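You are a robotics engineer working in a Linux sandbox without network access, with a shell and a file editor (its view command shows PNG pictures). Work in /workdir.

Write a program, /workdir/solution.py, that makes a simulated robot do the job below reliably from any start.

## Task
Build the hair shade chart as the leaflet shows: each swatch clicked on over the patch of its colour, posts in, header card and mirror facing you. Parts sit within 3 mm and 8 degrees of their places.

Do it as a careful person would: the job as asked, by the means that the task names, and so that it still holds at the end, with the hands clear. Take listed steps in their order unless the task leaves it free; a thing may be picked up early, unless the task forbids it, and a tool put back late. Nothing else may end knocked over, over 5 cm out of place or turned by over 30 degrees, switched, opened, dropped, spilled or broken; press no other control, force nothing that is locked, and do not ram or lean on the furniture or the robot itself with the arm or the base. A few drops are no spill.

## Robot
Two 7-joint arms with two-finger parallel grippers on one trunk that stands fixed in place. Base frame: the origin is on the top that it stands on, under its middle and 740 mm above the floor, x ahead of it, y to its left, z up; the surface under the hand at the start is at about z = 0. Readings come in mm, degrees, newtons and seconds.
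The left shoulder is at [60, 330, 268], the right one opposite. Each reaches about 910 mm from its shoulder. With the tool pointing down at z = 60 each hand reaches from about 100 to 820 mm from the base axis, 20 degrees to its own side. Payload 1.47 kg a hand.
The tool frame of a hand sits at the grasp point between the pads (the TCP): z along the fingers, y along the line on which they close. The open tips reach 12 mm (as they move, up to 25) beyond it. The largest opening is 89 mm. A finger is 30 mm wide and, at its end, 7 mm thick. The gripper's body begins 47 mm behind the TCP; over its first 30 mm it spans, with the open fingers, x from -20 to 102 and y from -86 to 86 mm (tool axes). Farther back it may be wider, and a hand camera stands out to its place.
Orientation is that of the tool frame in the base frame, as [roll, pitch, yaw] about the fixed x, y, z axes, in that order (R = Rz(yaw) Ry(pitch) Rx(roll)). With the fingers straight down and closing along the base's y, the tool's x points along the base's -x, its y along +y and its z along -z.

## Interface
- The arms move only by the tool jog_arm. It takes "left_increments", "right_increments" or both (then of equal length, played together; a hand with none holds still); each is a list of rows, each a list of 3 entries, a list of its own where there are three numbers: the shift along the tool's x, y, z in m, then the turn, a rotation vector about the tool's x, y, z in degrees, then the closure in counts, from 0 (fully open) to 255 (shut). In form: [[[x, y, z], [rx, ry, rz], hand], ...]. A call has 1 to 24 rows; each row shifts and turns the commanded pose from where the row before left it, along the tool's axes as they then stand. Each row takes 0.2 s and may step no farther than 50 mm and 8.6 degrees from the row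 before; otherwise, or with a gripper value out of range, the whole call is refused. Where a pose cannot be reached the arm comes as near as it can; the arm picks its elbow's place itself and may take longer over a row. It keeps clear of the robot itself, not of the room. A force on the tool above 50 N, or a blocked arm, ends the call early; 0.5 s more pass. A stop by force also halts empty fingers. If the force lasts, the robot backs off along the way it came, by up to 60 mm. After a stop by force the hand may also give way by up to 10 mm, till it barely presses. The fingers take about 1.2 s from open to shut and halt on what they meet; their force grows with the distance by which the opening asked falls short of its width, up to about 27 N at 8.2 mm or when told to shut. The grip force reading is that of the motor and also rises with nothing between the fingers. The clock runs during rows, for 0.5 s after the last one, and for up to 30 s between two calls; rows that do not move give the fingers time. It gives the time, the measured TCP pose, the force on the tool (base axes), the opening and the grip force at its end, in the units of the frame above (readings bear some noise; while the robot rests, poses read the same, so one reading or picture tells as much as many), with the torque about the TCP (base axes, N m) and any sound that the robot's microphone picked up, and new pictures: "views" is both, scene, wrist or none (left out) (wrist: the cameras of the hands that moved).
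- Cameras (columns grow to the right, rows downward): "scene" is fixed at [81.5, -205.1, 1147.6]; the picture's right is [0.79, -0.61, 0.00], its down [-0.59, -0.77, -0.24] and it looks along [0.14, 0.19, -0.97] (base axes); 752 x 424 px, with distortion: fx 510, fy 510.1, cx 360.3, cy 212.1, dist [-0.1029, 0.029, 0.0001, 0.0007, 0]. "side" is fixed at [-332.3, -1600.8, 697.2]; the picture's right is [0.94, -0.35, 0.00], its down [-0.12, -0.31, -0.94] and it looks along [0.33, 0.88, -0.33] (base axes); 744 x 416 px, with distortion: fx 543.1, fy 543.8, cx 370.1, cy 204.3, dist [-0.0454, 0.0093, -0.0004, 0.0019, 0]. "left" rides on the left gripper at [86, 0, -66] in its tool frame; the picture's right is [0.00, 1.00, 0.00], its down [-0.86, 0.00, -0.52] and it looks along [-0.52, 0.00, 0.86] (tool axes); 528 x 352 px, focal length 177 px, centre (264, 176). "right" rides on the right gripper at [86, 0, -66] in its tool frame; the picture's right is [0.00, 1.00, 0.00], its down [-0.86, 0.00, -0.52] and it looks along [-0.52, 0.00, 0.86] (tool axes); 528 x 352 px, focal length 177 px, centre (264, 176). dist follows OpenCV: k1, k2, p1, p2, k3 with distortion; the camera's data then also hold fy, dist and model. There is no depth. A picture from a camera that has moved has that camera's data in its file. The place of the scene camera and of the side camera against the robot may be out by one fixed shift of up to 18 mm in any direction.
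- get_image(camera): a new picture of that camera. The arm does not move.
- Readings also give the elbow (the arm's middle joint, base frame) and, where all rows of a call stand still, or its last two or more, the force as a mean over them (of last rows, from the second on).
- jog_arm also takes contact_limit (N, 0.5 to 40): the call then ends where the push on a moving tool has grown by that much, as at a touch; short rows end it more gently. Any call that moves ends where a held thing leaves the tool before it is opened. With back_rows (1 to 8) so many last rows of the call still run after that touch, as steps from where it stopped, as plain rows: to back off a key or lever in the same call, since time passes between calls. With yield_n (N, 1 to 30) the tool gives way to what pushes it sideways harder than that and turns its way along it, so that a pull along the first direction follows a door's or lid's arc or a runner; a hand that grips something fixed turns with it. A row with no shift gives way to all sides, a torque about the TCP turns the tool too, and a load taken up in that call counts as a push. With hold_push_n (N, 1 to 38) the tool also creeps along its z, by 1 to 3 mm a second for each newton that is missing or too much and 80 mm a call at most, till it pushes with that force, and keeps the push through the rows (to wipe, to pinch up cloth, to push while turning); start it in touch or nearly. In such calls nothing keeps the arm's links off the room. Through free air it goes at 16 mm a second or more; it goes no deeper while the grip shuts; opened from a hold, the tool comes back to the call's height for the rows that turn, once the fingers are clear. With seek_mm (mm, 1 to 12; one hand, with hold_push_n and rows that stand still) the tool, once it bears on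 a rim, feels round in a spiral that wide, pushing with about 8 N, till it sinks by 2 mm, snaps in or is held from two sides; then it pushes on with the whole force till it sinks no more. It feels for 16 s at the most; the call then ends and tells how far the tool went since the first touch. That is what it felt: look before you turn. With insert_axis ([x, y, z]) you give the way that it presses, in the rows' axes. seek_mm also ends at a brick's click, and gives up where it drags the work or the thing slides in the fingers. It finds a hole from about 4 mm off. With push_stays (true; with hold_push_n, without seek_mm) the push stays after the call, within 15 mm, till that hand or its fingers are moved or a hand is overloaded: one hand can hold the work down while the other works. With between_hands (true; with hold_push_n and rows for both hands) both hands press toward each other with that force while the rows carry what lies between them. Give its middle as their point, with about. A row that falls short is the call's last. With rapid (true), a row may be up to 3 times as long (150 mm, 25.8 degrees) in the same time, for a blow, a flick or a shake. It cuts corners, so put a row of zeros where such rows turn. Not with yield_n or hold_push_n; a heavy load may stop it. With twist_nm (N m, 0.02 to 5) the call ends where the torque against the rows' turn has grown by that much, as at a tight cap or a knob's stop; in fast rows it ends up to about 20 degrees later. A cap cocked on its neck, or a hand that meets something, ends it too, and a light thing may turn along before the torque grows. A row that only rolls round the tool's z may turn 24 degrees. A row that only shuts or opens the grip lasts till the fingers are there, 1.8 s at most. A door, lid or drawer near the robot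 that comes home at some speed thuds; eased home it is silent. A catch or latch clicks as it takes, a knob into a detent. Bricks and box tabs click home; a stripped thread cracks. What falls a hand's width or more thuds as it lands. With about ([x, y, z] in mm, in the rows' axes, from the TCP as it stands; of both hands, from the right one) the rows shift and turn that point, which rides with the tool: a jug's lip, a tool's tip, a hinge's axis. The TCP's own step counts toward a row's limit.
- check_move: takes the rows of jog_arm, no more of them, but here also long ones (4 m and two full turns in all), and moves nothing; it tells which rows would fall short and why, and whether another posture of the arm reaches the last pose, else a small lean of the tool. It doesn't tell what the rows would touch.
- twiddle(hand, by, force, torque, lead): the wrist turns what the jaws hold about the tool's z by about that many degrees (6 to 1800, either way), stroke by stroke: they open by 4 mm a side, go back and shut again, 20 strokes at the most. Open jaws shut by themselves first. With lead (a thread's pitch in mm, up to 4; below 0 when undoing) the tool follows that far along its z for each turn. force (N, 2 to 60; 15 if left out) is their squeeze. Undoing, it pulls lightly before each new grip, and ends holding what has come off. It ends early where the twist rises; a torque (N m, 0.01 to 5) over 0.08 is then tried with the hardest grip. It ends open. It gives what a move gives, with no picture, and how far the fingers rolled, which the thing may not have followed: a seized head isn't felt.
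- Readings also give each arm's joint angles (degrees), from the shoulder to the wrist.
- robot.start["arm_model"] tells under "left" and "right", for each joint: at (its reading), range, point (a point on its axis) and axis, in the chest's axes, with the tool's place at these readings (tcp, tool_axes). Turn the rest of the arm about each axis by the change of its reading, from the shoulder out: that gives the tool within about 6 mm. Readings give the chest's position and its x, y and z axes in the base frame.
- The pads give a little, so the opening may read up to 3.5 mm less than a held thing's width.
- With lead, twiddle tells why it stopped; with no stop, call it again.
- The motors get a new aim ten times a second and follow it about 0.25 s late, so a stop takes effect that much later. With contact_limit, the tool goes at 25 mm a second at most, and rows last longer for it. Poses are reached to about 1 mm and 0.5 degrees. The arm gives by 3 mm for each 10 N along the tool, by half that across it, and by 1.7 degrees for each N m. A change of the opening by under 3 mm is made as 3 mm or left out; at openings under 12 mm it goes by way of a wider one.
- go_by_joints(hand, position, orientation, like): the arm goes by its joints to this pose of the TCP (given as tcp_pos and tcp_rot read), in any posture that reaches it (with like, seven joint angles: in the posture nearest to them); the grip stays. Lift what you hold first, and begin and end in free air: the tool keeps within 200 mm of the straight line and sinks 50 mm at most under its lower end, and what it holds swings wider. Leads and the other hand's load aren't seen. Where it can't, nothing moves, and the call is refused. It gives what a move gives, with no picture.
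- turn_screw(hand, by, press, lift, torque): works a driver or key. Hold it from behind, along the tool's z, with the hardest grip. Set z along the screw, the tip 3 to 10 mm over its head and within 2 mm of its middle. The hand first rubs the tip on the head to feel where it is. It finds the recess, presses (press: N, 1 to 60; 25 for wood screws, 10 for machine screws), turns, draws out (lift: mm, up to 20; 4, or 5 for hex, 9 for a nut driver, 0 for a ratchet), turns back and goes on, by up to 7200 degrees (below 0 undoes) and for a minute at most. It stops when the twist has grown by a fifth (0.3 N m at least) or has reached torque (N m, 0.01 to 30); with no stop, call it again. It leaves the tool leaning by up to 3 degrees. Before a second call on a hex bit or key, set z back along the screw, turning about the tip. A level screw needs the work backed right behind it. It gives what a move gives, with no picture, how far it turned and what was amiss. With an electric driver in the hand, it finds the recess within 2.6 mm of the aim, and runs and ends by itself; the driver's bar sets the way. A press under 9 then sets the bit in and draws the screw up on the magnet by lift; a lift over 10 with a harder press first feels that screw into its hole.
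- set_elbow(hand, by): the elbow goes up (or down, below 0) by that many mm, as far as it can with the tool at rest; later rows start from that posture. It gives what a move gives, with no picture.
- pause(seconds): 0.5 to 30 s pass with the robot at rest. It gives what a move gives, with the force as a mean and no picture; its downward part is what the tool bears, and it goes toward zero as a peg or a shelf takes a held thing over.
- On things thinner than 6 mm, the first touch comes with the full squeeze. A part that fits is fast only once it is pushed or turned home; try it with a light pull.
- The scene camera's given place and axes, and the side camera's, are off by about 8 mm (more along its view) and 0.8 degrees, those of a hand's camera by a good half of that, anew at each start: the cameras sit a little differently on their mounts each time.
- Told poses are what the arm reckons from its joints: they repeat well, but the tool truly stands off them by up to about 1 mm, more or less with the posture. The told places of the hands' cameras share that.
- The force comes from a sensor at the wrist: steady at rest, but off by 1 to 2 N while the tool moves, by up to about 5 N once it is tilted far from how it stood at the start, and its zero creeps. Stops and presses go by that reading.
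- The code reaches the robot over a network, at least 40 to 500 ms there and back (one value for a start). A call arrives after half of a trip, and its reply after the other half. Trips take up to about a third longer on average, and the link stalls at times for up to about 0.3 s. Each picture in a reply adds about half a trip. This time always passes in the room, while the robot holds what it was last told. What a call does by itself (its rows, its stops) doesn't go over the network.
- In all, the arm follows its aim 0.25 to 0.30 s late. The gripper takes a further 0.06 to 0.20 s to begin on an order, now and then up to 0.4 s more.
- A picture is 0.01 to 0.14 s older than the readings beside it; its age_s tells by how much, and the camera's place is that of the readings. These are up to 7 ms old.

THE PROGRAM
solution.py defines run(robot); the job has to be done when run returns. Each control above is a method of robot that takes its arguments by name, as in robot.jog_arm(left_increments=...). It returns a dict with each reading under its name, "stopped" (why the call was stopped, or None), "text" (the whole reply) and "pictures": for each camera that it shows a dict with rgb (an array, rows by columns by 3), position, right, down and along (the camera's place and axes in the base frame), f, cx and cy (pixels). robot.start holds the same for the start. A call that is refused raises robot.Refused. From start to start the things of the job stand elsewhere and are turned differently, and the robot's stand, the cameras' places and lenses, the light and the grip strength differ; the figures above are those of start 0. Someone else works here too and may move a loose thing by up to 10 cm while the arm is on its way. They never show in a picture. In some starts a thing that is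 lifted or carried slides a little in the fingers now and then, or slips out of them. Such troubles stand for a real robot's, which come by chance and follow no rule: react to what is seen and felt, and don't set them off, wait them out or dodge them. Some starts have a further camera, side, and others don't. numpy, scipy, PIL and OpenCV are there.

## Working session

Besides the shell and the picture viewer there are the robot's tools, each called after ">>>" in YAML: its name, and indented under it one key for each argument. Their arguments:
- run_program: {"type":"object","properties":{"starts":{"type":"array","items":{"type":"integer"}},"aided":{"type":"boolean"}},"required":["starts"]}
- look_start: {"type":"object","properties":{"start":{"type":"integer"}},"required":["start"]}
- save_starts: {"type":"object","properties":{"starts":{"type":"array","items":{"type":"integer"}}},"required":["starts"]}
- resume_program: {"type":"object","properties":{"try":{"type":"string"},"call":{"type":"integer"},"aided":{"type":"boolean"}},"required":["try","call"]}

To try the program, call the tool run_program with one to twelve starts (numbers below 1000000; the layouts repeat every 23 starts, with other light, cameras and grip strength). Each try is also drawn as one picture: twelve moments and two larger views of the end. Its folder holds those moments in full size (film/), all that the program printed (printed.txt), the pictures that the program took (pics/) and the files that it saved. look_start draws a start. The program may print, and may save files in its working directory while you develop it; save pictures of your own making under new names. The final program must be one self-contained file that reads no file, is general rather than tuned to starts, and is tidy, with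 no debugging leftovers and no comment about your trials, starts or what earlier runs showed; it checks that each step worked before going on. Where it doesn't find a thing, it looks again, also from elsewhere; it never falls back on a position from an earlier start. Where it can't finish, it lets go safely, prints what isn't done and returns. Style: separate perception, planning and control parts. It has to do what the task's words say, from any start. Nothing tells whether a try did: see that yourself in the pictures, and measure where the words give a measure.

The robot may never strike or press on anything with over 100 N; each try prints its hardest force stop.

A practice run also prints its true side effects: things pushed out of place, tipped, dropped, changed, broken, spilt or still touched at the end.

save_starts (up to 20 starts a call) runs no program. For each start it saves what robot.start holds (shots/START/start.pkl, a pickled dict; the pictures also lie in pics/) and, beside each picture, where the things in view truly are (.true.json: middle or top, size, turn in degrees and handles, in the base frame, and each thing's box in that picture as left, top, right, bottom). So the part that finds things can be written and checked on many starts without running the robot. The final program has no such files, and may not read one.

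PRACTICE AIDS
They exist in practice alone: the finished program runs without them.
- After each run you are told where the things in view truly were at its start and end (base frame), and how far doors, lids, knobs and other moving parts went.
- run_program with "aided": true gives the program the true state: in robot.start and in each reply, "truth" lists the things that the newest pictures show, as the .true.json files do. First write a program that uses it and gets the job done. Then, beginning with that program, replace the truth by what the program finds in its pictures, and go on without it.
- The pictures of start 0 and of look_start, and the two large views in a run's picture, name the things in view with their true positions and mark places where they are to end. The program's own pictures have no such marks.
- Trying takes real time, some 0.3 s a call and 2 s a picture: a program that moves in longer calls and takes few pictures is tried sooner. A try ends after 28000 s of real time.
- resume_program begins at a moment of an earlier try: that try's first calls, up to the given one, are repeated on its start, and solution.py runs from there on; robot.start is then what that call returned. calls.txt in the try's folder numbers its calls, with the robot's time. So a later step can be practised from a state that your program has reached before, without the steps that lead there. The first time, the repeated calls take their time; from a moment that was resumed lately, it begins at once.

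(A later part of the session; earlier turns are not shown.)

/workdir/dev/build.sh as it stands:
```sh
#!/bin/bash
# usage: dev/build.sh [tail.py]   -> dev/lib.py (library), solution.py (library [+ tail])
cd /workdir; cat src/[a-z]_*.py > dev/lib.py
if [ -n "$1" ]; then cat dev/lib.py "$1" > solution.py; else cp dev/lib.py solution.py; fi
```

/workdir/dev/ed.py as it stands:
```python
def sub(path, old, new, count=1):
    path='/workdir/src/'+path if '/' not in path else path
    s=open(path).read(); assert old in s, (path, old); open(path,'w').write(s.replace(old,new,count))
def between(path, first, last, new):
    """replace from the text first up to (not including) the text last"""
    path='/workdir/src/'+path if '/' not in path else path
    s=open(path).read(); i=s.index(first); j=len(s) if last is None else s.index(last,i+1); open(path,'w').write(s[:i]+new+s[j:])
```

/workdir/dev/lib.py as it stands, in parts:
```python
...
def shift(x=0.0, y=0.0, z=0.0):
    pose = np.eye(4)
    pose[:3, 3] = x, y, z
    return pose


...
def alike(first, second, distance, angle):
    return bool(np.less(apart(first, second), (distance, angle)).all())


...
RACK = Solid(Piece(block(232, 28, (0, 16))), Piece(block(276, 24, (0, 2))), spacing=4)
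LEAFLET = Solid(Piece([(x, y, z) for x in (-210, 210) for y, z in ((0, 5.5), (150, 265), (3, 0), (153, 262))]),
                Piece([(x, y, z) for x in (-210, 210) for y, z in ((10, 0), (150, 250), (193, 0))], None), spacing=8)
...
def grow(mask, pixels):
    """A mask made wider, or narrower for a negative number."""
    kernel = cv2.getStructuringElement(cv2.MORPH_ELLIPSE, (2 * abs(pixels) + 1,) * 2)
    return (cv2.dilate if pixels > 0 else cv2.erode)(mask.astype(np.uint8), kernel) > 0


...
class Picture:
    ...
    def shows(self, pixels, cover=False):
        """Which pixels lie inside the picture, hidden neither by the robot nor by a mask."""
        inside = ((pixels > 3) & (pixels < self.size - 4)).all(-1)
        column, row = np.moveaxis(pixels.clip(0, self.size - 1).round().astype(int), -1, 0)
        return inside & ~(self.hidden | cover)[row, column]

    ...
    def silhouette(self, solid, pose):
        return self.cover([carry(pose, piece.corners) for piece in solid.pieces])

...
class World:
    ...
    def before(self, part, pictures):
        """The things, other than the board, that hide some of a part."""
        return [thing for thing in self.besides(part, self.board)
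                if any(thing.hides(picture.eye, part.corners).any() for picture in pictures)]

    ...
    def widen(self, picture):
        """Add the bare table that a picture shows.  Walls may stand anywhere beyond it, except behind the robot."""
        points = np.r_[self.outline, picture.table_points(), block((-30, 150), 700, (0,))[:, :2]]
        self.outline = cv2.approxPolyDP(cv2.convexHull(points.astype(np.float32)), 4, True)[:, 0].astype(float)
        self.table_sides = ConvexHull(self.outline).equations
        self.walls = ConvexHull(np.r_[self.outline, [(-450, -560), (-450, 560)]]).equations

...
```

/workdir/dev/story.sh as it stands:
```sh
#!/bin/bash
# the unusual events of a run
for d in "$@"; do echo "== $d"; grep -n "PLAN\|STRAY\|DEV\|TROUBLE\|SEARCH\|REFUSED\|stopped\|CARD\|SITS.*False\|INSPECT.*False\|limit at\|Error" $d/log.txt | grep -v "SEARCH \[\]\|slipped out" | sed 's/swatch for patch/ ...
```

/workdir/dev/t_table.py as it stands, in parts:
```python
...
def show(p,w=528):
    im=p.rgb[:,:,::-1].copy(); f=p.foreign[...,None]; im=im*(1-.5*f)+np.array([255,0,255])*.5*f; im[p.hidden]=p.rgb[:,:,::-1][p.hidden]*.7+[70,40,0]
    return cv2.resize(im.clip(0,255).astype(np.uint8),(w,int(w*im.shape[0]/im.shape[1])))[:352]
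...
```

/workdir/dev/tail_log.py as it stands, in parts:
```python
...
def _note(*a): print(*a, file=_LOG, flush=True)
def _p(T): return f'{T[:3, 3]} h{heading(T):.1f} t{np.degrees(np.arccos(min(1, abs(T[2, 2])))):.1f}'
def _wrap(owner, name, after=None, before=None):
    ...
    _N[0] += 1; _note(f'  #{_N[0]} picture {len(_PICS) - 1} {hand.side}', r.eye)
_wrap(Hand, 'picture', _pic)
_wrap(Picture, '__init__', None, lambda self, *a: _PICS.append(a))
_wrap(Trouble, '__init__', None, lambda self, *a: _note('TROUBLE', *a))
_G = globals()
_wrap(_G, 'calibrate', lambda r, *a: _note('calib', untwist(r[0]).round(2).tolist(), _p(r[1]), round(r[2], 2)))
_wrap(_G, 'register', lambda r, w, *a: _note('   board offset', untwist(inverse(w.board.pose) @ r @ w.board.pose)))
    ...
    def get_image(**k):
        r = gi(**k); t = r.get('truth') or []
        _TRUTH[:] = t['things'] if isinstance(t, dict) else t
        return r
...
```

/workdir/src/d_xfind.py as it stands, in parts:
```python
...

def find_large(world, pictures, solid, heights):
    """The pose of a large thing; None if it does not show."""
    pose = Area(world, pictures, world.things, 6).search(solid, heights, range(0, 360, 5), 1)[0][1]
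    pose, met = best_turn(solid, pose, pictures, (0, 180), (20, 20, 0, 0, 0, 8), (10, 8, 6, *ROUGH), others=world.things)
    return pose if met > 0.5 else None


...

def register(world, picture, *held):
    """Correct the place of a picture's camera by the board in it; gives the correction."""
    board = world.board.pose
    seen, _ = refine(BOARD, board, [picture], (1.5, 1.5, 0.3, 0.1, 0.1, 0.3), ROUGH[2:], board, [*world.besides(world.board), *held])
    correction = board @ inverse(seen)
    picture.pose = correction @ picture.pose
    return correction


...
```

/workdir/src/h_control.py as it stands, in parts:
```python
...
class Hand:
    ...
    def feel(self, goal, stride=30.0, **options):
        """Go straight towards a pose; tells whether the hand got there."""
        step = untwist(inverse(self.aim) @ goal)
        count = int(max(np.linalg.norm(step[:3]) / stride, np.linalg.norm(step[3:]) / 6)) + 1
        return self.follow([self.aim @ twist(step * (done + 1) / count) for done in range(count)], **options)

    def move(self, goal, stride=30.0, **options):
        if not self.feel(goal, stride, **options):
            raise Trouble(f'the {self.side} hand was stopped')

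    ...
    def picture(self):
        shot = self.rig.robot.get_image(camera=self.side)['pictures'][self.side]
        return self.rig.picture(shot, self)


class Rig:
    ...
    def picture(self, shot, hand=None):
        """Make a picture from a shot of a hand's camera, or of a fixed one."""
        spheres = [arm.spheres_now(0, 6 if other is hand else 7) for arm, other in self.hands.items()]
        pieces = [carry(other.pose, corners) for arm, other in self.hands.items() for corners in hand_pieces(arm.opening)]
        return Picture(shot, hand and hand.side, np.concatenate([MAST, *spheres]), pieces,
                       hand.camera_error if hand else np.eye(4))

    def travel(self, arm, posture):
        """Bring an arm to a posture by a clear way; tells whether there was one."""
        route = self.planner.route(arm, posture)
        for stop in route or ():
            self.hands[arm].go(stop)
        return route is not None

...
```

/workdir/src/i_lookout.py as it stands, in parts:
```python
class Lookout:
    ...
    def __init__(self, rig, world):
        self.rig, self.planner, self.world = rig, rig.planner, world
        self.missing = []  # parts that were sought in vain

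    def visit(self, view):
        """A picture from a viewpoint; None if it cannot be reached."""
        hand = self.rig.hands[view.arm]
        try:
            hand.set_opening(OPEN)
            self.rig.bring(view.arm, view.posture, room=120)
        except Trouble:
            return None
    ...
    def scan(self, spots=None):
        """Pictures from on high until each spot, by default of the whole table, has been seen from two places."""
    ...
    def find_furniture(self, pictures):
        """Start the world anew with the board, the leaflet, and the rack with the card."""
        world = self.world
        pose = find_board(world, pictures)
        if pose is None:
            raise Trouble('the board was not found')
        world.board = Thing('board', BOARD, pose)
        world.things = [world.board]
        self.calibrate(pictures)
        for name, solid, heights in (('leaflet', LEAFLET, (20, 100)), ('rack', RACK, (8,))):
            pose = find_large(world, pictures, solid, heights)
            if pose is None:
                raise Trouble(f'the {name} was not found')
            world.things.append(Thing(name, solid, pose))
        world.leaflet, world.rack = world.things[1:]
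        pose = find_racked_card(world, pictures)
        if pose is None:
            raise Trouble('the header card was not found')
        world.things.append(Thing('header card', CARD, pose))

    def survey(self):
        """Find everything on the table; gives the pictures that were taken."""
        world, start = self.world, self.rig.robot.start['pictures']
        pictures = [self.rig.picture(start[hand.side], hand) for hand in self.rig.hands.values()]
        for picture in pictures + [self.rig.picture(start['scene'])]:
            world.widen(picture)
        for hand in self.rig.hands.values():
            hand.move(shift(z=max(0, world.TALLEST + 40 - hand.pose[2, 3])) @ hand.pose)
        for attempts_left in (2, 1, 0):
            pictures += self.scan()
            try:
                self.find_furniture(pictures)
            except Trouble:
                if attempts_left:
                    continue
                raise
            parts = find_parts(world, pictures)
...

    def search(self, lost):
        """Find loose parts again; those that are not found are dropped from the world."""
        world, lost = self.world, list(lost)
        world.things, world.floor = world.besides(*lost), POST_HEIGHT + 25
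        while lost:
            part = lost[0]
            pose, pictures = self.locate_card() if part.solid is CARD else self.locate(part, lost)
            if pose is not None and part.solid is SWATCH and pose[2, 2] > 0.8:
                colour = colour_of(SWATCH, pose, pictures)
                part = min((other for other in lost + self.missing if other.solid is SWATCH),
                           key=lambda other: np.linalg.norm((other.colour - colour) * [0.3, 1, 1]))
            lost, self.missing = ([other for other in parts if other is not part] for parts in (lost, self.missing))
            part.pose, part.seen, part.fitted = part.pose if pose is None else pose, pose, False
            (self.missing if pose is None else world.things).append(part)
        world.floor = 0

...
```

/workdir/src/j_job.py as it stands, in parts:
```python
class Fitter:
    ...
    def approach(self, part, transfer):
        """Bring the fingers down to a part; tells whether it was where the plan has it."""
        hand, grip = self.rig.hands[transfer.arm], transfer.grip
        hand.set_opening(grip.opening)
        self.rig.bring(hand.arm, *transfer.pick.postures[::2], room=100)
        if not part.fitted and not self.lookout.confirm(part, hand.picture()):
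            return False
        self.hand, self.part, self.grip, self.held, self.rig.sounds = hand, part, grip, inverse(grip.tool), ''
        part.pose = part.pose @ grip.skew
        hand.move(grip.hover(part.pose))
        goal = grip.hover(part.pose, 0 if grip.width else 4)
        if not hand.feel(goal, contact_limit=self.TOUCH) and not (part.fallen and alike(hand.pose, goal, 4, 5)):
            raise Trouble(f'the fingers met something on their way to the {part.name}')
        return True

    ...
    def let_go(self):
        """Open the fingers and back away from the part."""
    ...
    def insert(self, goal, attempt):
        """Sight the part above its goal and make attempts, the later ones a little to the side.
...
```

```bash
cd /workdir && cp -r src dev/src_bak4 && python3 - <<'EOF'
import sys; sys.path.insert(0,'dev')
from ed import *
sub('d_xfind.py','''def register(world, picture, *held):''','''def sameness(thing, before, now):
    """How well the fine detail on a thing agrees in two pictures of a fixed camera; 1 if too little of it shows."""
    region = before.silhouette(thing.solid, thing.pose) & ~grow(before.hidden | now.hidden, 12)
    details = [(picture.look - cv2.GaussianBlur(picture.look, (0, 0), 3))[region, 0].clip(-0.1, 0.1) for picture in (before, now)]
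    return np.corrcoef(details)[0, 1] if region.sum() > 1000 else 1.0


def register(world, picture, *held):''')
sub('h_control.py','''    def travel(self, arm, posture):''','''    def overview(self):
        return self.picture(self.robot.get_image(camera='scene')['pictures']['scene'])

    def travel(self, arm, posture):''')
sub('i_lookout.py','''        self.missing = []  # parts that were sought in vain
''','''        self.missing = []  # parts that were sought in vain
        self.overview = rig.picture(rig.robot.start['pictures']['scene'])  # shows the leaflet where the world has it

    def rise(self):
        """Take the hands straight up, and keep them above everything on the table."""
        self.world.floor = self.world.TALLEST
        for hand in self.rig.hands.values():
            hand.feel(shift(z=max(0, self.world.floor + 40 - hand.pose[2, 3])) @ hand.pose)
''')
sub('i_lookout.py','''        for picture in pictures + [self.rig.picture(start['scene'])]:
            world.widen(picture)
        for hand in self.rig.hands.values():
            hand.move(shift(z=max(0, world.TALLEST + 40 - hand.pose[2, 3])) @ hand.pose)
''','''        for picture in pictures + [self.overview]:
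            world.widen(picture)
        self.rise()
''')
sub('i_lookout.py','''    def search(self, lost):''','''    def leaflet_moved(self):
        return sameness(self.world.leaflet, self.overview, self.rig.overview()) < 0.3

    def locate_leaflet(self):
        world, leaflet = self.world, self.world.leaflet
        self.rise()
        world.things.remove(leaflet)
        pose = find_large(world, self.scan(), LEAFLET)
        leaflet.pose = leaflet.pose if pose is None else pose
        world.things.append(leaflet)
        world.floor, self.overview = 0, self.rig.overview()

    def search(self, lost):''')
sub('i_lookout.py','''        for name, solid, heights in (('leaflet', LEAFLET, (20, 100)), ('rack', RACK, (8,))):
            pose = find_large(world, pictures, solid, heights)''','''        for name, solid in (('leaflet', LEAFLET), ('rack', RACK)):
            pose = find_large(world, pictures, solid)''')
sub('d_xfind.py','''def find_large(world, pictures, solid, heights):
    """The pose of a large thing; None if it does not show."""
''','''def find_large(world, pictures, solid):
    """The pose of the leaflet or of the rack; None if it does not show."""
    heights = (20, 100) if solid is LEAFLET else (8,)
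''')
sub('j_job.py','''        """Bring the fingers down to a part; tells whether it was where the plan has it."""''','''        """Bring the fingers down to a part; tells whether things stood as the plan has them."""''')
sub('j_job.py','''        if not hand.feel(goal, contact_limit=self.TOUCH) and not (part.fallen and alike(hand.pose, goal, 4, 5)):
            raise''','''        arrived = hand.feel(goal, contact_limit=self.TOUCH) or (part.fallen and alike(hand.pose, goal, 4, 5))
        if self.lookout.leaflet_moved():
            self.let_go()
            self.lookout.locate_leaflet()
            return False
        if not arrived:
            raise''')
sub('/workdir/dev/tail_log.py','''_wrap(Hand, 'picture', _pic)''','''_wrap(Hand, 'picture', _pic)
_wrap(Rig, 'overview', lambda r, rig: (_N.__setitem__(0, _N[0] + 1), _note(f'  #{_N[0]} picture {len(_PICS) - 1} scene')))''')
sub('/workdir/dev/tail_log.py','''_wrap(_G, 'calibrate',''','''_wrap(_G, 'sameness', lambda r, *a: _note('   sameness', round(r, 2)))
_wrap(_G, 'find_large', lambda r, *a: _note('LARGE', r is not None and _p(r)))
_wrap(_G, 'calibrate',''')
EOF
cat /tmp/bash_jobs.1000/ba42344f2d96/stdout | tail -n +30; cat dev/tail_x.py | head -50; cat dev/t_recover.py
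```

```text
17 purple 0 [ 143. -313.] 104 ['drag25', 'ok8']

import pickle
def run(robot):
    world = World(); rig = Rig(robot, world)
    world.outline = np.array([(-200,-800),(900,-800),(900,800),(-200,800)], float); world.walls = world.table_sides = ConvexHull(world.outline*2).equations
    world.floor = 0
    L, R = rig.planner.arms
    for hand in rig.hands.values():
        hand.move(shift(z=max(0, 330 - hand.pose[2, 3])) @ hand.pose); hand.set_opening(36)
    rng = np.random.default_rng(0); data = []
    for arm, idle, parks in ((L, R, [(-130, -15), (-50, -40)]), (R, L, [(0, -15)])):
        hand = rig.hands[arm]
        for j1, j2 in parks:
            rig.travel(arm, np.array([0, -15, 0, 105, 0, 90, 0.]))
            print(rig.travel(idle, np.array([j1, j2, 0, 105 if j2 == -15 else 90, 0, 90, 0.])), idle.posture)
            n = 0
            for _ in range(600):
                az = rng.uniform(-20, 110); out = np.array([np.cos(np.radians(az)), np.sin(np.radians(az)), 0])
                z = rng.choice([20, 85]); yaw = rng.uniform(0, 360); lean = rng.choice([0, 15, -15, 28, -28, 40, -40])
                start = shift(*(R.foot + 260 * out + [0, 0, 160])) @ turn(z=yaw) @ turn(y=lean) @ DOWN
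                q, ok = rig.planner.free_postures(arm, start[None])
                if not ok[0] or rig.planner.clearance(arm, q, 36)[0] < 25: continue
                try:
                    if not rig.travel(arm, q[0]): continue
                except Trouble: continue
                Rm = hand.pose[:3, :3]
                rows = [[(Rm.T @ [0, 0, (z - 160) / 1000]).tolist(), [0, 0, 0], hand.closure]] + [[(Rm.T @ (-out * 0.01)).tolist(), [0, 0, 0], hand.closure]] * 22
                r = robot.check_move(**{arm.side + '_increments': rows})
                data.append(dict(side=arm.side, q=arm.posture, idle=idle.posture, pose=hand.pose, out=out, z=z, yaw=yaw, lean=lean, text=r['text']))
                n += 1; pickle.dump(data, open('data.pkl', 'wb'))
                if n >= 50: break
    pickle.dump(data, open('data.pkl', 'wb'))
    print(len(data), data[0]['text'][:600])
from cases import *
from fake import Fake
F={i:(T,ok) for i,T,ok in pickle.load(open('/workdir/dev/fallen.pkl','rb'))}
def up(T):
    v=T[2,:3]; k=np.abs(v).argmax(); return ('+' if v[k]>0 else '-')+'xyz'[k]+f'{np.degrees(np.arccos(abs(v[k]))):.0f}@{T[2,3]:.0f}'
def one(c):
    T,ok=F[c['id']]
    if not ok: return None
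    w,part=c['world'],c['lost']; s=int(c['id'].split('.')[0])
    rig=Rig(Fake(s,lib),w); part.pose=T; w.things.append(part); out=[]; t=time.time(); done=False
    for leg in range(6):
        tr=Errand(rig.planner,part).plan(c['goals'])
        if tr is None: out.append(up(part.pose)+' NONE'); break
        done=any(tr.goal is g for g in c['goals'])
        l=[np.degrees(np.arccos(-(p@tr.grip.tool)[2,2])) for p in (part.pose,tr.goal)]
        out.append(f'{up(part.pose)} {tr.arm.side[0]}{tr.cost:.0f}(w{tr.grip.width}{"xyz"[np.abs(tr.grip.tool[:3,1]).argmax()]} l{l[0]:.0f}/{l[1]:.0f})')
        part.pose=tr.goal
        if 0.7<part.pose[2,2]<0.9: part.pose=flat(*part.pose[:2,3],heading(part.pose))
        if done: break
    return done,f"{c['id']} {c['key']} {' > '.join(out)} {time.time()-t:.0f}s"
if __name__=='__main__':
    n=m=0
    for r in each(one,sys.argv[1:]):
        if r: n+=r[0]; m+=1; print(r[1],flush=True)
    print(n,'of',m)
```

```bash
cd /workdir; cat /tmp/bash_jobs.1000/ba42344f2d96/stdout | tail -n +30; dev/build.sh dev/tail_log.py
```

```text
17 purple 0 [ 143. -313.] 104 ['drag25', 'ok8']
20 purple 0 [ 49. -67.] -4 ['drag12', 'ok13']
20 pink 0 [  73. -242.] 171 ['drag17', 'ok7']
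Counter({'ok': 674, 'drag ok': 64, 'stop ok': 10, 'drag stop ok': 4, 'NONE': 2, 'tail ok': 2})
```

>>> run_program:
  starts: [120,128,117,132,133,134]

```text
start 120: the program ran to its end; ended at 1187 s after 495 calls; force stops 0; side effects: none; picture: runs/032_start120/film.png
truly, at the start (base frame, mm): grooved post middle [222.0, 14.0, 52.0], turned -79.0 degrees; grooved post middle [341.0, -201.0, 52.0], turned -49.0 degrees; header card middle [689.0, 315.0, 47.0], turned -135.0 degrees; small mirror middle [168.0, -206.0, 47.0], turned 87.0 degrees; black hair swatch middle [-62.0, 119.0, 9.0], turned 108.0 degrees; brown hair swatch middle [438.0, 369.0, 9.0], turned -135.0 degrees; gold hair swatch middle [105.0, 207.0, 9.0], turned 21.0 degrees; silver hair swatch middle [588.0, 536.0, 9.0], turned -77.0 degrees; purple hair swatch middle [120.0, -7.0, 9.0], turned 124.0 degrees; red hair swatch middle [603.0, 338.0, 9.0], turned -74.0 degrees; orange hair swatch middle [234.0, 474.0, 9.0], turned 95.0 degrees; pink hair swatch middle [68.0, -137.0, 9.0], turned -134.0 degrees; leaflet middle [536.0, -33.0, 133.0], turned -132.0 degrees
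truly, at the end (base frame, mm): grooved post middle [523.0, 187.0, 58.0], turned 45.0 degrees; grooved post middle [364.0, 28.0, 58.0], turned -135.0 degrees; header card middle [444.0, 109.0, 84.0], turned -135.0 degrees; small mirror middle [278.0, 113.0, 53.0], turned -135.0 degrees; black hair swatch middle [453.0, 240.0, 27.0], turned -136.0 degrees; brown hair swatch middle [415.0, 202.0, 27.0], turned -135.0 degrees; gold hair swatch middle [377.0, 164.0, 27.0], turned -135.0 degrees; silver hair swatch middle [338.0, 125.0, 27.0], turned -135.0 degrees; purple hair swatch middle [388.0, 305.0, 27.0], turned -135.0 degrees; red hair swatch middle [350.0, 267.0, 27.0], turned -135.0 degrees; orange hair swatch middle [312.0, 229.0, 27.0], turned -135.0 degrees; pink hair swatch middle [274.0, 191.0, 27.0], turned -136.0 degrees; leaflet middle [536.0, -33.0, 133.0], turned -132.0 degrees
The chart is built.

start 128: the program ran to its end; ended at 717 s after 375 calls; force stops 0; side effects: none; picture: runs/032_start128/film.png
truly, at the start (base frame, mm): grooved post middle [380.0, -255.0, 52.0], turned 40.0 degrees; grooved post middle [163.0, -337.0, 52.0], turned -141.0 degrees; header card middle [465.0, 410.0, 47.0], turned -90.0 degrees; small mirror middle [531.0, -269.0, 47.0], turned 170.0 degrees; black hair swatch middle [254.0, -235.0, 9.0], turned -159.0 degrees; brown hair swatch middle [318.0, 324.0, 9.0], turned -26.0 degrees; gold hair swatch middle [143.0, 36.0, 9.0], turned -149.0 degrees; silver hair swatch middle [94.0, 430.0, 9.0], turned -5.0 degrees; purple hair swatch middle [337.0, -127.0, 9.0], turned 79.0 degrees; red hair swatch middle [273.0, 539.0, 9.0], turned -101.0 degrees; orange hair swatch middle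 [98.0, 167.0, 9.0], turned -74.0 degrees; pink hair swatch middle [389.0, -345.0, 9.0], turned -13.0 degrees; leaflet middle [652.0, 8.0, 133.0], turned -87.0 degrees
truly, at the end (base frame, mm): grooved post middle [437.0, 203.0, 58.0], turned -90.0 degrees; grooved post middle [437.0, -22.0, 58.0], turned -90.0 degrees; header card middle [437.0, 89.0, 84.0], turned -90.0 degrees; small mirror middle [315.0, -23.0, 53.0], turned -90.0 degrees; black hair swatch middle [350.0, 190.0, 27.0], turned -90.0 degrees; brown hair swatch middle [350.0, 136.0, 27.0], turned -90.0 degrees; gold hair swatch middle [350.0, 82.0, 27.0], turned -90.0 degrees; silver hair swatch middle [350.0, 28.0, 27.0], turned -90.0 degrees; purple hair swatch middle [258.0, 190.0, 27.0], turned -90.0 degrees; red hair swatch middle [258.0, 136.0, 27.0], turned -90.0 degrees; orange hair swatch middle [258.0, 82.0, 27.0], turned -90.0 degrees; pink hair swatch middle [258.0, 28.0, 27.0], turned -90.0 degrees; leaflet middle [652.0, 8.0, 133.0], turned -87.0 degrees
The chart is built.

start 117: the program ran to its end; ended at 647 s after 306 calls; force stops 0; side effects: none; picture: runs/032_start117/film.png
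truly, at the start (base frame, mm): grooved post middle [313.0, -41.0, 52.0], turned 36.0 degrees; grooved post middle [308.0, -223.0, 52.0], turned -92.0 degrees; header card middle [689.0, 315.0, 47.0], turned -135.0 degrees; small mirror middle [91.0, -92.0, 47.0], turned -168.0 degrees; black hair swatch middle [33.0, 203.0, 9.0], turned 116.0 degrees; brown hair swatch middle [575.0, 385.0, 9.0], turned 18.0 degrees; gold hair swatch middle [10.0, -209.0, 9.0], turned -61.0 degrees; silver hair swatch middle [475.0, 445.0, 9.0], turned 13.0 degrees; purple hair swatch middle [245.0, 322.0, 9.0], turned 154.0 degrees; red hair swatch middle [580.0, 480.0, 9.0], turned 65.0 degrees; orange hair swatch middle [380.0, 440.0, 9.0], turned 63.0 degrees; pink hair swatch middle [214.0, -178.0, 9.0], turned -163.0 degrees; leaflet middle [615.0, -1.0, 133.0], turned -134.0 degrees
truly, at the end (base frame, mm): grooved post middle [523.0, 187.0, 58.0], turned 45.0 degrees; grooved post middle [364.0, 28.0, 58.0], turned 45.0 degrees; header card middle [444.0, 108.0, 84.0], turned -135.0 degrees; small mirror middle [277.0, 114.0, 53.0], turned -135.0 degrees; black hair swatch middle [453.0, 240.0, 27.0], turned -135.0 degrees; brown hair swatch middle [415.0, 202.0, 27.0], turned -135.0 degrees; gold hair swatch middle [377.0, 164.0, 27.0], turned -135.0 degrees; silver hair swatch middle [338.0, 125.0, 27.0], turned -135.0 degrees; purple hair swatch middle [388.0, 305.0, 27.0], turned -135.0 degrees; red hair swatch middle [350.0, 267.0, 27.0], turned -135.0 degrees; orange hair swatch middle [311.0, 229.0, 27.0], turned -135.0 degrees; pink hair swatch middle [273.0, 191.0, 27.0], turned -135.0 degrees; leaflet middle [615.0, -1.0, 133.0], turned -134.0 degrees
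The chart is built.

start 132: the program ran to its end; ended at 989 s after 449 calls; force stops 0; side effects: none; picture: runs/032_start132/film.png
truly, at the start (base frame, mm): grooved post middle [215.0, -436.0, 52.0], turned 5.0 degrees; grooved post middle [458.0, -463.0, 52.0], turned -31.0 degrees; header card middle [465.0, 310.0, 47.0], turned -90.0 degrees; small mirror middle [174.0, -183.0, 47.0], turned 142.0 degrees; black hair swatch middle [66.0, -178.0, 9.0], turned 130.0 degrees; brown hair swatch middle [390.0, 192.0, 9.0], turned 146.0 degrees; gold hair swatch middle [311.0, -256.0, 9.0], turned -171.0 degrees; silver hair swatch middle [307.0, 307.0, 9.0], turned -29.0 degrees; purple hair swatch middle [167.0, -307.0, 9.0], turned 104.0 degrees; red hair swatch middle [558.0, 374.0, 9.0], turned -96.0 degrees; orange hair swatch middle [603.0, 266.0, 9.0], turned -119.0 degrees; pink hair swatch middle [300.0, -378.0, 9.0], turned -35.0 degrees; leaflet middle [627.0, -40.0, 133.0], turned -81.0 degrees; sealed tint gloves carton middle [680.0, -550.0, 45.0], turned -82.0 degrees
truly, at the end (base frame, mm): grooved post middle [438.0, 102.0, 58.0], turned 90.0 degrees; grooved post middle [438.0, -122.0, 58.0], turned 90.0 degrees; header card middle [531.0, 272.0, 4.0], turned -90.0 degrees; small mirror middle [316.0, -124.0, 53.0], turned -89.0 degrees; black hair swatch middle [350.0, 91.0, 27.0], turned -91.0 degrees; brown hair swatch middle [350.0, 36.0, 27.0], turned -91.0 degrees; gold hair swatch middle [351.0, -18.0, 27.0], turned -90.0 degrees; silver hair swatch middle [351.0, -72.0, 27.0], turned -90.0 degrees; purple hair swatch middle [258.0, 90.0, 27.0], turned -89.0 degrees; red hair swatch middle [258.0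, 36.0, 27.0], turned -90.0 degrees; orange hair swatch middle [259.0, -18.0, 27.0], turned -90.0 degrees; pink hair swatch middle [259.0, -72.0, 27.0], turned -90.0 degrees; leaflet middle [627.0, -40.0, 133.0], turned -81.0 degrees
Trouble: the header card is lost.
Trouble: the header card is lost.
Not fitted: header card.

start 133: the program ran to its end; ended at 555 s after 317 calls; force stops 0; side effects: none; picture: runs/032_start133/film.png
truly, at the start (base frame, mm): grooved post middle [496.0, -107.0, 52.0], turned -108.0 degrees; grooved post middle [250.0, -235.0, 52.0], turned 179.0 degrees; header card middle [465.0, 410.0, 47.0], turned -90.0 degrees; small mirror middle [176.0, -365.0, 47.0], turned 83.0 degrees; black hair swatch middle [158.0, -24.0, 9.0], turned 31.0 degrees; brown hair swatch middle [541.0, 395.0, 9.0], turned -139.0 degrees; gold hair swatch middle [317.0, -151.0, 9.0], turned -64.0 degrees; silver hair swatch middle [233.0, 300.0, 9.0], turned 176.0 degrees; purple hair swatch middle [473.0, -224.0, 9.0], turned -116.0 degrees; red hair swatch middle [548.0, 534.0, 9.0], turned 78.0 degrees; orange hair swatch middle [362.0, 495.0, 9.0], turned 145.0 degrees; pink hair swatch middle [401.0, -311.0, 9.0], turned 75.0 degrees; leaflet middle [651.0, -30.0, 133.0], turned -93.0 degrees; sealed tint gloves carton middle [680.0, -450.0, 45.0], turned -82.0 degrees
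truly, at the end (base frame, mm): grooved post middle [437.0, 203.0, 58.0], turned 90.0 degrees; grooved post middle [438.0, -22.0, 58.0], turned 90.0 degrees; header card middle [437.0, 90.0, 84.0], turned -90.0 degrees; small mirror middle [315.0, -23.0, 53.0], turned -90.0 degrees; black hair swatch middle [350.0, 190.0, 27.0], turned -90.0 degrees; brown hair swatch middle [350.0, 136.0, 27.0], turned -90.0 degrees; gold hair swatch middle [350.0, 82.0, 27.0], turned -90.0 degrees; silver hair swatch middle [350.0, 28.0, 27.0], turned -89.0 degrees; purple hair swatch middle [258.0, 190.0, 27.0], turned -90.0 degrees; red hair swatch middle [258.0, 136.0, 27.0], turned -90.0 degrees; orange hair swatch middle [258.0, 82.0, 27.0], turned -90.0 degrees; pink hair swatch middle [258.0, 28.0, 27.0], turned -90.0 degrees; leaflet middle [651.0, -30.0, 133.0], turned -93.0 degrees
The chart is built.

start 134: the program ran to its end; ended at 600 s after 333 calls; force stops 0; side effects: none; picture: runs/032_start134/film.png
truly, at the start (base frame, mm): grooved post middle [196.0, -427.0, 52.0], turned -42.0 degrees; grooved post middle [503.0, -158.0, 52.0], turned 0.0 degrees; header card middle [465.0, 310.0, 47.0], turned -90.0 degrees; small mirror middle [354.0, -494.0, 47.0], turned -90.0 degrees; black hair swatch middle [63.0, -176.0, 9.0], turned -115.0 degrees; brown hair swatch middle [630.0, 249.0, 9.0], turned 178.0 degrees; gold hair swatch middle [286.0, -222.0, 9.0], turned -31.0 degrees; silver hair swatch middle [335.0, 210.0, 9.0], turned 2.0 degrees; purple hair swatch middle [579.0, -383.0, 9.0], turned -16.0 degrees; red hair swatch middle [391.0, 366.0, 9.0], turned -142.0 degrees; orange hair swatch middle [134.0, 120.0,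 9.0], turned -67.0 degrees; pink hair swatch middle [365.0, -294.0, 9.0], turned 38.0 degrees; leaflet middle [648.0, -51.0, 133.0], turned -91.0 degrees; sealed tint gloves carton middle [680.0, -550.0, 45.0], turned -82.0 degrees
truly, at the end (base frame, mm): grooved post middle [437.0, -122.0, 58.0], turned 90.0 degrees; grooved post middle [437.0, 103.0, 58.0], turned 90.0 degrees; header card middle [437.0, -9.0, 84.0], turned -90.0 degrees; small mirror middle [316.0, -123.0, 53.0], turned -90.0 degrees; black hair swatch middle [350.0, 90.0, 27.0], turned -90.0 degrees; brown hair swatch middle [350.0, 36.0, 27.0], turned -90.0 degrees; gold hair swatch middle [351.0, -18.0, 27.0], turned -90.0 degrees; silver hair swatch middle [351.0, -72.0, 27.0], turned -90.0 degrees; purple hair swatch middle [258.0, 90.0, 27.0], turned -90.0 degrees; red hair swatch middle [258.0, 36.0, 27.0], turned -90.0 degrees; orange hair swatch middle [259.0, -18.0, 27.0], turned -90.0 degrees; pink hair swatch middle [259.0, -72.0, 27.0], turned -90.0 degrees; leaflet middle [648.0, -51.0, 133.0], turned -91.0 degrees
The chart is built.
```

```bash
cd /workdir; W=170 dev/story.sh runs/032_*; grep -h sameness runs/032_*/log.txt | awk '{printf "%s ", $2}'; echo; sed -n '/PLAN header card/,/SEARCH/p' runs/032_start132/log.txt | cut -c1-220 | head -40
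```

```text
== runs/032_start117
38:CARD [693.5 310.7   4.3] h-134.9 t3.7
350:PLAN header card [693.5 310.7   4.3] h-134.9 t3.7 left grip 5 lean 3 0  c1.6 -> [443.2 108.3  41.5] h-135.0 t0.0
== runs/032_start120
38:CARD [687.  315.2   4.2] h-134.8 t1.7
175:  #127 301s go l [428.8 142.3 103.9] w 0.0  [-15.   7.   5.  -9.  -1.   2.   1.] stopped (left hand): the held thing left the tool; the commanded pose  
176:TROUBLE the left arm was stopped on its way
181:SEARCH ['sw 4']
192:STRAY sw 4 [546.1 270.3   4.7] h-90.2 t14.2 [-0.14, -0.2, 0.97] 0.75 
202:STRAY sw 4 [546.1 270.6   3.7] h-89.8 t13.3 [-0.09, -0.21, 0.97] 0.68 
203:PLAN sw 4 [546.1 270.6   3.7] h-89.8 t13.3 left grip 26 lean 15 7 TAIL c10.4 -> [482.  411.5   7.5] h-89.8 t35.0
218:SEARCH ['sw 4']
229:STRAY sw 4 [483.9 410.5   0. ] h-90.3 t0.0 [0.0, 0.0, 1.0] 0.73 
239:STRAY sw 4 [484. 411.   0.] h-89.9 t0.0 [0.0, 0.0, 1.0] 0.75 
337:PLAN sw 7 [210.5 473.    0. ] h93.0 t0.0 left grip 26 lean 28 28  c7.7 -> [270.7 393.2   0. ] h138.0 t0.0
496:PLAN header card [687.  315.2   4.2] h-134.8 t1.7 left grip 5 lean 1 0  c1.6 -> [443.4 108.   41.5] h-135.0 t0.0
538:TROUBLE there is no clear way for the left arm
539:SEARCH ['mirror']
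564:STRAY mirror [ 173.4 -205.3    0. ] h88.0 t0.0 [0.0, 0.0, 1.0] 0.79 
583:STRAY mirror [ 173.3 -205.4    0. ] h88.2 t0.0 [0.0, 0.0, 1.0] 0.67 
627:STRAY mirror [ 173.2 -207.1    0. ] h87.7 t0.0 [0.0, 0.0, 1.0] 0.77 
641:STRAY mirror [ 172.2 -207.     0. ] h86.5 t0.0 [0.0, 0.0, 1.0] 0.71 
== runs/032_start128
42:CARD [469.7 410.1   4.1] h-89.9 t3.4
362:TROUBLE the fingers met something on their way to the post
367:SEARCH ['post']
383:STRAY post [ 164.1 -337.     0. ] h37.5 t0.0 [0.0, 0.0, 1.0] 0.74 
395:STRAY post [ 164.2 -337.     0. ] h130.6 t0.0 [0.0, 0.0, 1.0] 0.69 
396:PLAN post [ 164.2 -337.     0. ] h130.6 t0.0 left grip 20 lean 14 14 TAIL c28.2 -> [ 261.6 -167.8    0. ] h130.6 t0.0
404:PLAN post [ 162.6 -337.     0. ] h-139.3 t0.0 left grip 16 lean 14 14 TAIL c29.2 -> [ 261.6 -167.8    0. ] h-139.3 t0.0
452:PLAN header card [469.7 410.1   4.1] h-89.9 t3.4 left grip 5 lean 3 0  c1.0 -> [437.3  90.   41.5] h-90.0 t0.0
== runs/032_start132
18:TROUBLE there is no clear way for the right arm
41:CARD [465.1 309.    3.9] h-90.0 t0.1
191:PLAN sw 5 [ 144.2 -310.7    0. ] h102.8 t0.0 left grip 0 lean 28 28 DRAG c21.5 -> [ 218.1 -280.1    0. ] h102.8 t0.0
206:SEARCH ['sw 5']
220:STRAY sw 5 [ 160.1 -303.3    0. ] h103.8 t0.0 [0.0, 0.0, 1.0] 0.79 
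232:STRAY sw 5 [ 159.9 -303.9    0. ] h104.3 t0.0 [0.0, 0.0, 1.0] 0.79 
376:  #260 570s go l [ 446.9 -213.2  183.8] w 0.0   stopped (left hand): the held thing left the tool; the commanded pose  {'heard': 'thud'}
377:TROUBLE the left arm was stopped on its way
382:SEARCH ['post']
393:STRAY post [ 474.2 -198.3   16.1] h35.0 t88.4 [1.0, -0.01, -0.03] 0.84 
403:STRAY post [ 474.3 -198.    15.8] h61.3 t88.1 [1.0, 0.0, -0.03] 0.81 
404:PLAN post [ 474.3 -198.    15.8] h61.3 t88.1 right grip 16 lean 0 1 TAIL c8.9 -> [ 424.  -208.3   15.4] h-28.7 t87.0
420:SEARCH ['post']
431:STRAY post [ 423.1 -207.5   16.5] h-26.9 t86.6 [1.0, 0.0, -0.06] 0.98 
441:STRAY post [ 423.  -207.3   16.3] h-33.5 t86.6 [1.0, -0.01, -0.06] 0.97 
442:PLAN post [ 423.  -207.3   16.3] h-33.5 t86.6 right grip 16 lean 25 68 TAIL c31.2 -> [ 499.6 -203.3    0. ] h101.5 t0.0
459:SEARCH ['post']
472:STRAY post [ 499.5 -206.2    0. ] h99.9 t0.0 [0.0, 0.0, 1.0] 0.9 
535:PLAN header card [465.1 309.    3.9] h-90.0 t0.1 left grip 5 lean 0 0  c1.0 -> [437.5  -9.5  41.5] h-90.0 t0.0
550:  #377 854s go l [476.9 118.8 214.9] w 0.0  [-13.  -7.  -3.  11.   1.  -4. -17.] stopped (left hand): the held thing left the tool; the commanded pose  {'heard': 'thu
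551:TROUBLE the left arm was stopped on its way
556:SEARCH ['header card']
568:CARD False
580:CARD False
581:TROUBLE the header card is lost
649:SEARCH ['header card']
661:CARD False
672:CARD False
673:TROUBLE the header card is lost
== runs/032_start133
17:TROUBLE there is no clear way for the right arm
42:CARD [466.6 410.7   4.1] h-89.8 t2.7
376:PLAN header card [466.6 410.7   4.1] h-89.8 t2.7 left grip 5 lean 2 0  c1.0 -> [436.3  90.1  41.5] h-90.0 t0.0
== runs/032_start134
35:CARD [468.2 309.    3.9] h-90.0 t3.0
68:TROUBLE the fingers did not close on the sw 1
73:SEARCH ['sw 1']
102:STRAY sw 1 [ 112.9 -113.3    0. ] h-148.0 t0.0 [0.0, 0.0, 1.0] 0.85 
395:PLAN header card [468.2 309.    3.9] h-90.0 t3.0 left grip 5 lean 2 0  c1.0 -> [437.  -10.2  41.5] h-90.0 t0.0
0.99 0.99 0.99 0.99 1.0 0.99 0.99 0.99 0.99 0.99 0.99 0.99 0.99 0.99 0.99 0.99 0.99 0.99 0.99 0.99 0.99 0.99 0.99 0.99 0.99 0.99 0.99 0.99 0.98 1.0 1.0 1.0 1.0 1.0 1.0 1.0 1.0 1.0 1.0 1.0 1.0 0.99 0.99 0.99 0.99 0.99 0.99 0.99 1.0 0.99 0.99 0.99 0.99 0.99 0.99 0.99 0.98 1.0 1.0 1.0 1.0 1.0 1.0 1.0 0.99 1.0 0.99 0.99 0.98 1.0 1.0 0.99 0.99 0.99 0.99 0.99 1.0 0.99 0.99 0.99 0.99 0.99 
PLAN header card [465.1 309.    3.9] h-90.0 t0.1 left grip 5 lean 0 0  cost 1.0 = g0.0 p0.0 q0.0 -> [437.5  -9.5  41.5] h-90.0 t0.0
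  #365 833s jo l [ 310.2 -121.9  232.8] F [0.2 0.5 0.1] T [-0.06, 0.06, -0.05] w 31.6    
  #366 835s go l [ 250.4 -121.7  293.6] F [0.2 0.3 0.2] T [-0.03, 0.07, -0.02] w 31.6    
  #367 837s go l [147.   91.8 630.2] F [0.5 0.2 0.3] T [0.0, 0.09, -0.04] w 31.6    
  #368 839s go r [ 447.7 -261.6  395. ] F [-0.3 -0.1 -0.3] T [0.02, -0.05, 0.0] w 23.9    
  #369 841s go l [397.7  87.2 411.9] F [0.3 0.2 0.2] T [-0.02, 0.07, -0.01] w 31.6    
  #370 843s go l [465.9 309.7 146.4] F [0.  0.3 0.1] T [-0.05, 0.03, 0.0] w 31.6    
  #371 picture 103 left [464.6 395.4 216.3]
     fit [ 0.  -0.1  0.   0.6  0.   0.1] 0.0
  #372 845s jo l [463.9 309.1 146.6] F [0.2 0.3 0.2] T [-0.05, 0.07, 0.0] w 31.6    
  #373 848s jo l [464.  309.4  85. ] F [0.1 0.1 0.4] T [-0.01, 0.05, 0.0] w 31.6 {'contact_limit': 5.0}   
  #374 picture 104 scene
   sameness 0.99
  #375 850s jo l [463.8 309.4  84.6] F [0.2 0.2 0.3] T [-0.04, 0.06, 0.0] w 4.7    
  #376 852s jo l [464.4 308.9 190. ] F [0.1 0.4 0. ] T [-0.06, 0.05, 0.0] w 4.7    
  #377 854s go l [476.9 118.8 214.9] F [ -3.9 -11.    0.3] T [1.03, -0.27, -0.02] w 0.0  [-13.  -7.  -3.  11.   1.  -4. -17.] stopped (left hand): the held thing left the tool; the commanded pose  {'heard': 'thud'}
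TROUBLE the left arm was stopped on its way
TROUBLE the header card slipped out
TROUBLE the header card slipped out
  #378 855s jo l [480.4 130.2 213.7] F [0.2 0.2 0.2] T [-0.03, 0.05, 0.0] w 16.1    
  #379 856s jo l [480.3 129.3 274.3] F [0.1 0.3 0.4] T [-0.05, 0.06, 0.01] w 16.1    
SEARCH ['header card']
```

```bash
cd /workdir; grep -h "left the tool" runs/0[2-3]*/log.txt | cut -c1-130 | awk '{$1="";$2="";print}' | sed 's/stopped.*//' | head -60; ls runs/032_start132/film
```

```text
  go r [375.1 89.7 98.6] F [-0.1 -0.1 0.3] T [0.01, -0.01, 0.0] w 0.0 
  go r [371. -10.3 98.6] F [-4.2 4.1 -0.4] T [-0.42, -0.41, 0.02] w 0.0 [ -8. -12. 1. 16. -0. -4. -18.] 
  go l [ 382.9 -236.4 114.9] F [ 1. -0.2 1.4] T [0.02, 0.12, 0.0] w 0.0 [ 7. 47. 0. -71. -0. 23. 123.] 
  go r [322.7 131.2 101.5] F [0.2 0.2 0.3] T [-0.03, 0.03, 0.01] w 0.0 
  go l [490.9 291.6 126.8] F [-1.4 -5.3 -1.4] T [0.5, -0.22, 0.12] w 0.0 [-40. 15. 1. -15. 8. -21. 84.] 
  go l [360.9 456.4 172.2] F [ 0.3 0. -0.6] T [-0.02, 0.04, -0.01] w 0.0 [-72. 5. 0. -18. -0. 13. 126.] 
  go l [370.9 -33. 101.9] F [ 0.6 0.8 -0.2] T [-0.08, 0.06, -0.01] w 0.0 
  go r [332.6 -28.6 99.9] F [-0.4 1.1 -1.1] T [-0.1, -0.03, -0.05] w 0.0 [-32. -2. 3. 3. -10. -17. -62.] 
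  jo r [437.3 101.4 145.2] F [-0.3 -0.1 0.1] T [0.01, -0.02, -0.02] w 0.0 row 1: the held thing left the tool; the co
  go l [374.7 -19.7 98.1] F [0.2 0.4 0.1] T [-0.06, 0.02, 0.0] w 0.0 
  go l [ 421.7 -166.3 143. ] F [ 1.1 0.7 -0.1] T [-0.06, 0.09, -0.05] w 0.0 [ 3. 3. -3. -2. 3. -8. -14.] stop
  go l [409.4 280. 141.3] F [ 0. -0.1 -0.2] T [0.02, 0.01, -0.01] w 0.0 
  jo r [221. 191.8 80.4] F [-0.6 -0.5 -0.6] T [0.07, -0.07, -0.01] w 0.0 row 4: the held thing left the tool; the co
  jo l [ 169.5 -305.9 83. ] F [ 0.7 0.3 -0.3] T [-0.04, 0.12, -0.03] w 0.0 row 4: the held thing left the tool; the
  go r [281.2 108.9 97.4] F [ 0.2 0.2 -0.2] T [-0.02, 0.02, 0.01] w 0.0 [ 0. -3. -1. 4. 0. -2. 35.] 
  go l [282.1 89.3 102.9] F [ 0.2 -0.5 0.6] T [0.08, -0.03, -0.05] w 0.0 
  jo r [375.4 36. 76.8] F [-0.5 -0.7 -0.3] T [0.1, -0.07, 0.0] w 0.0 {'contact_limit': 5.0} row 2: the held thing lef
  jo l [ 147.4 -151.3 80.5] F [ 0. -0.3 -0.2] T [0.05, 0.02, 0.01] w 0.0 row 4: the held thing left the tool; the c
  go l [436.8 -9.8 227.8] F [-0.3 -0.1 -0.6] T [0.03, -0.04, 0.02] w 0.0 
  jo l [ 184. -243.4 61.6] F [-0.4 0.1 -0.3] T [-0.04, -0.1, 0.01] w 0.0 row 3: the held thing left the tool; the
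  go r [292.8 136.5 212.2] F [ 0. -0.1 -0.9] T [-0.02, 0.07, -0.01] w 0.0 
  go r [328.7 -78.5 98.5] F [-0.6 0.1 0.6] T [-0.02, -0.07, -0.03] w 0.0 [ -30. -39. 0. 53. -1. -15. -179.]
  jo r [196.4 326.1 60.9] F [-0.3 -0.6 0.4] T [0.01, -0.07, -0.04] w 0.0 row 3: the held thing left the tool; the co
  jo r [201.3 320.3 59.5] F [-0.5 -0.8 0.6] T [0.02, -0.1, -0.09] w 0.0 row 3: the held thing left the tool; the com
  jo r [198.8 323. 62.5] F [-0.4 -1.1 0.5] T [0.06, -0.08, -0.08] w 0.0 row 3: the held thing left the tool; the co
  jo r [196. 327.4 61.4] F [-0.3 -0.8 0.4] T [0.08, -0.03, -0.03] w 0.0 row 3: the held thing left the tool; the co
  jo r [195.8 326.4 60.7] F [-0.1 -0.9 0.5] T [0.09, -0.03, -0.04] w 0.0 row 3: the held thing left the tool; the co
  jo r [199.4 324.5 59.9] F [-0.3 -1.2 0.4] T [0.12, -0.07, -0.08] w 0.0 row 3: the held thing left the tool; the co
  jo r [198.2 326.3 61.9] F [ 0. -0.9 0.4] T [0.08, -0.02, -0.03] w 0.0 row 3: the held thing left the tool; the co
  jo r [202.4 322.4 59. ] F [ 0.1 -1.2 0.8] T [0.14, -0.01, -0.02] w 0.0 row 3: the held thing left the tool; the co
  jo r [198.3 325.2 61.1] F [ 0.2 -1.1 0.2] T [0.11, 0.02, -0.05] w 0.0 row 3: the held thing left the tool; the com
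  jo r [202.4 321.8 59. ] F [ 0.3 -1. 0.7] T [0.11, 0.04, -0.02] w 0.0 row 3: the held thing left the tool; the com
  go l [316.4 14. 93.7] F [ 0.2 -0.8 0. ] T [0.14, 0.03, 0.01] w 0.0 [15. 8. 6. -8. -1. 0. 54.] 
  jo r [252.7 -1.7 80.5] F [ 0.2 -0.5 0. ] T [0.07, 0.01, 0.02] w 0.0 row 4: the held thing left the tool; the comm
  go l [428.8 142.3 103.9] F [-1. -1.9 -0.5] T [0.21, -0.12, 0.0] w 0.0 [-15. 7. 5. -9. -1. 2. 1.] 
  go l [ 446.9 -213.2 183.8] F [ 0.2 0. -0.1] T [-0.01, 0.04, 0.01] w 0.0 
  go l [476.9 118.8 214.9] F [ -3.9 -11. 0.3] T [1.03, -0.27, -0.02] w 0.0 [-13. -7. -3. 11. 1. -4. -17.] stop
00_0s.png
01_40s.png
02_110s.png
03_147s.png
04_198s.png
05_300s.png
06_424s.png
07_596s.png
08_681s.png
09_764s.png
10_893s.png
11_989s.png
```

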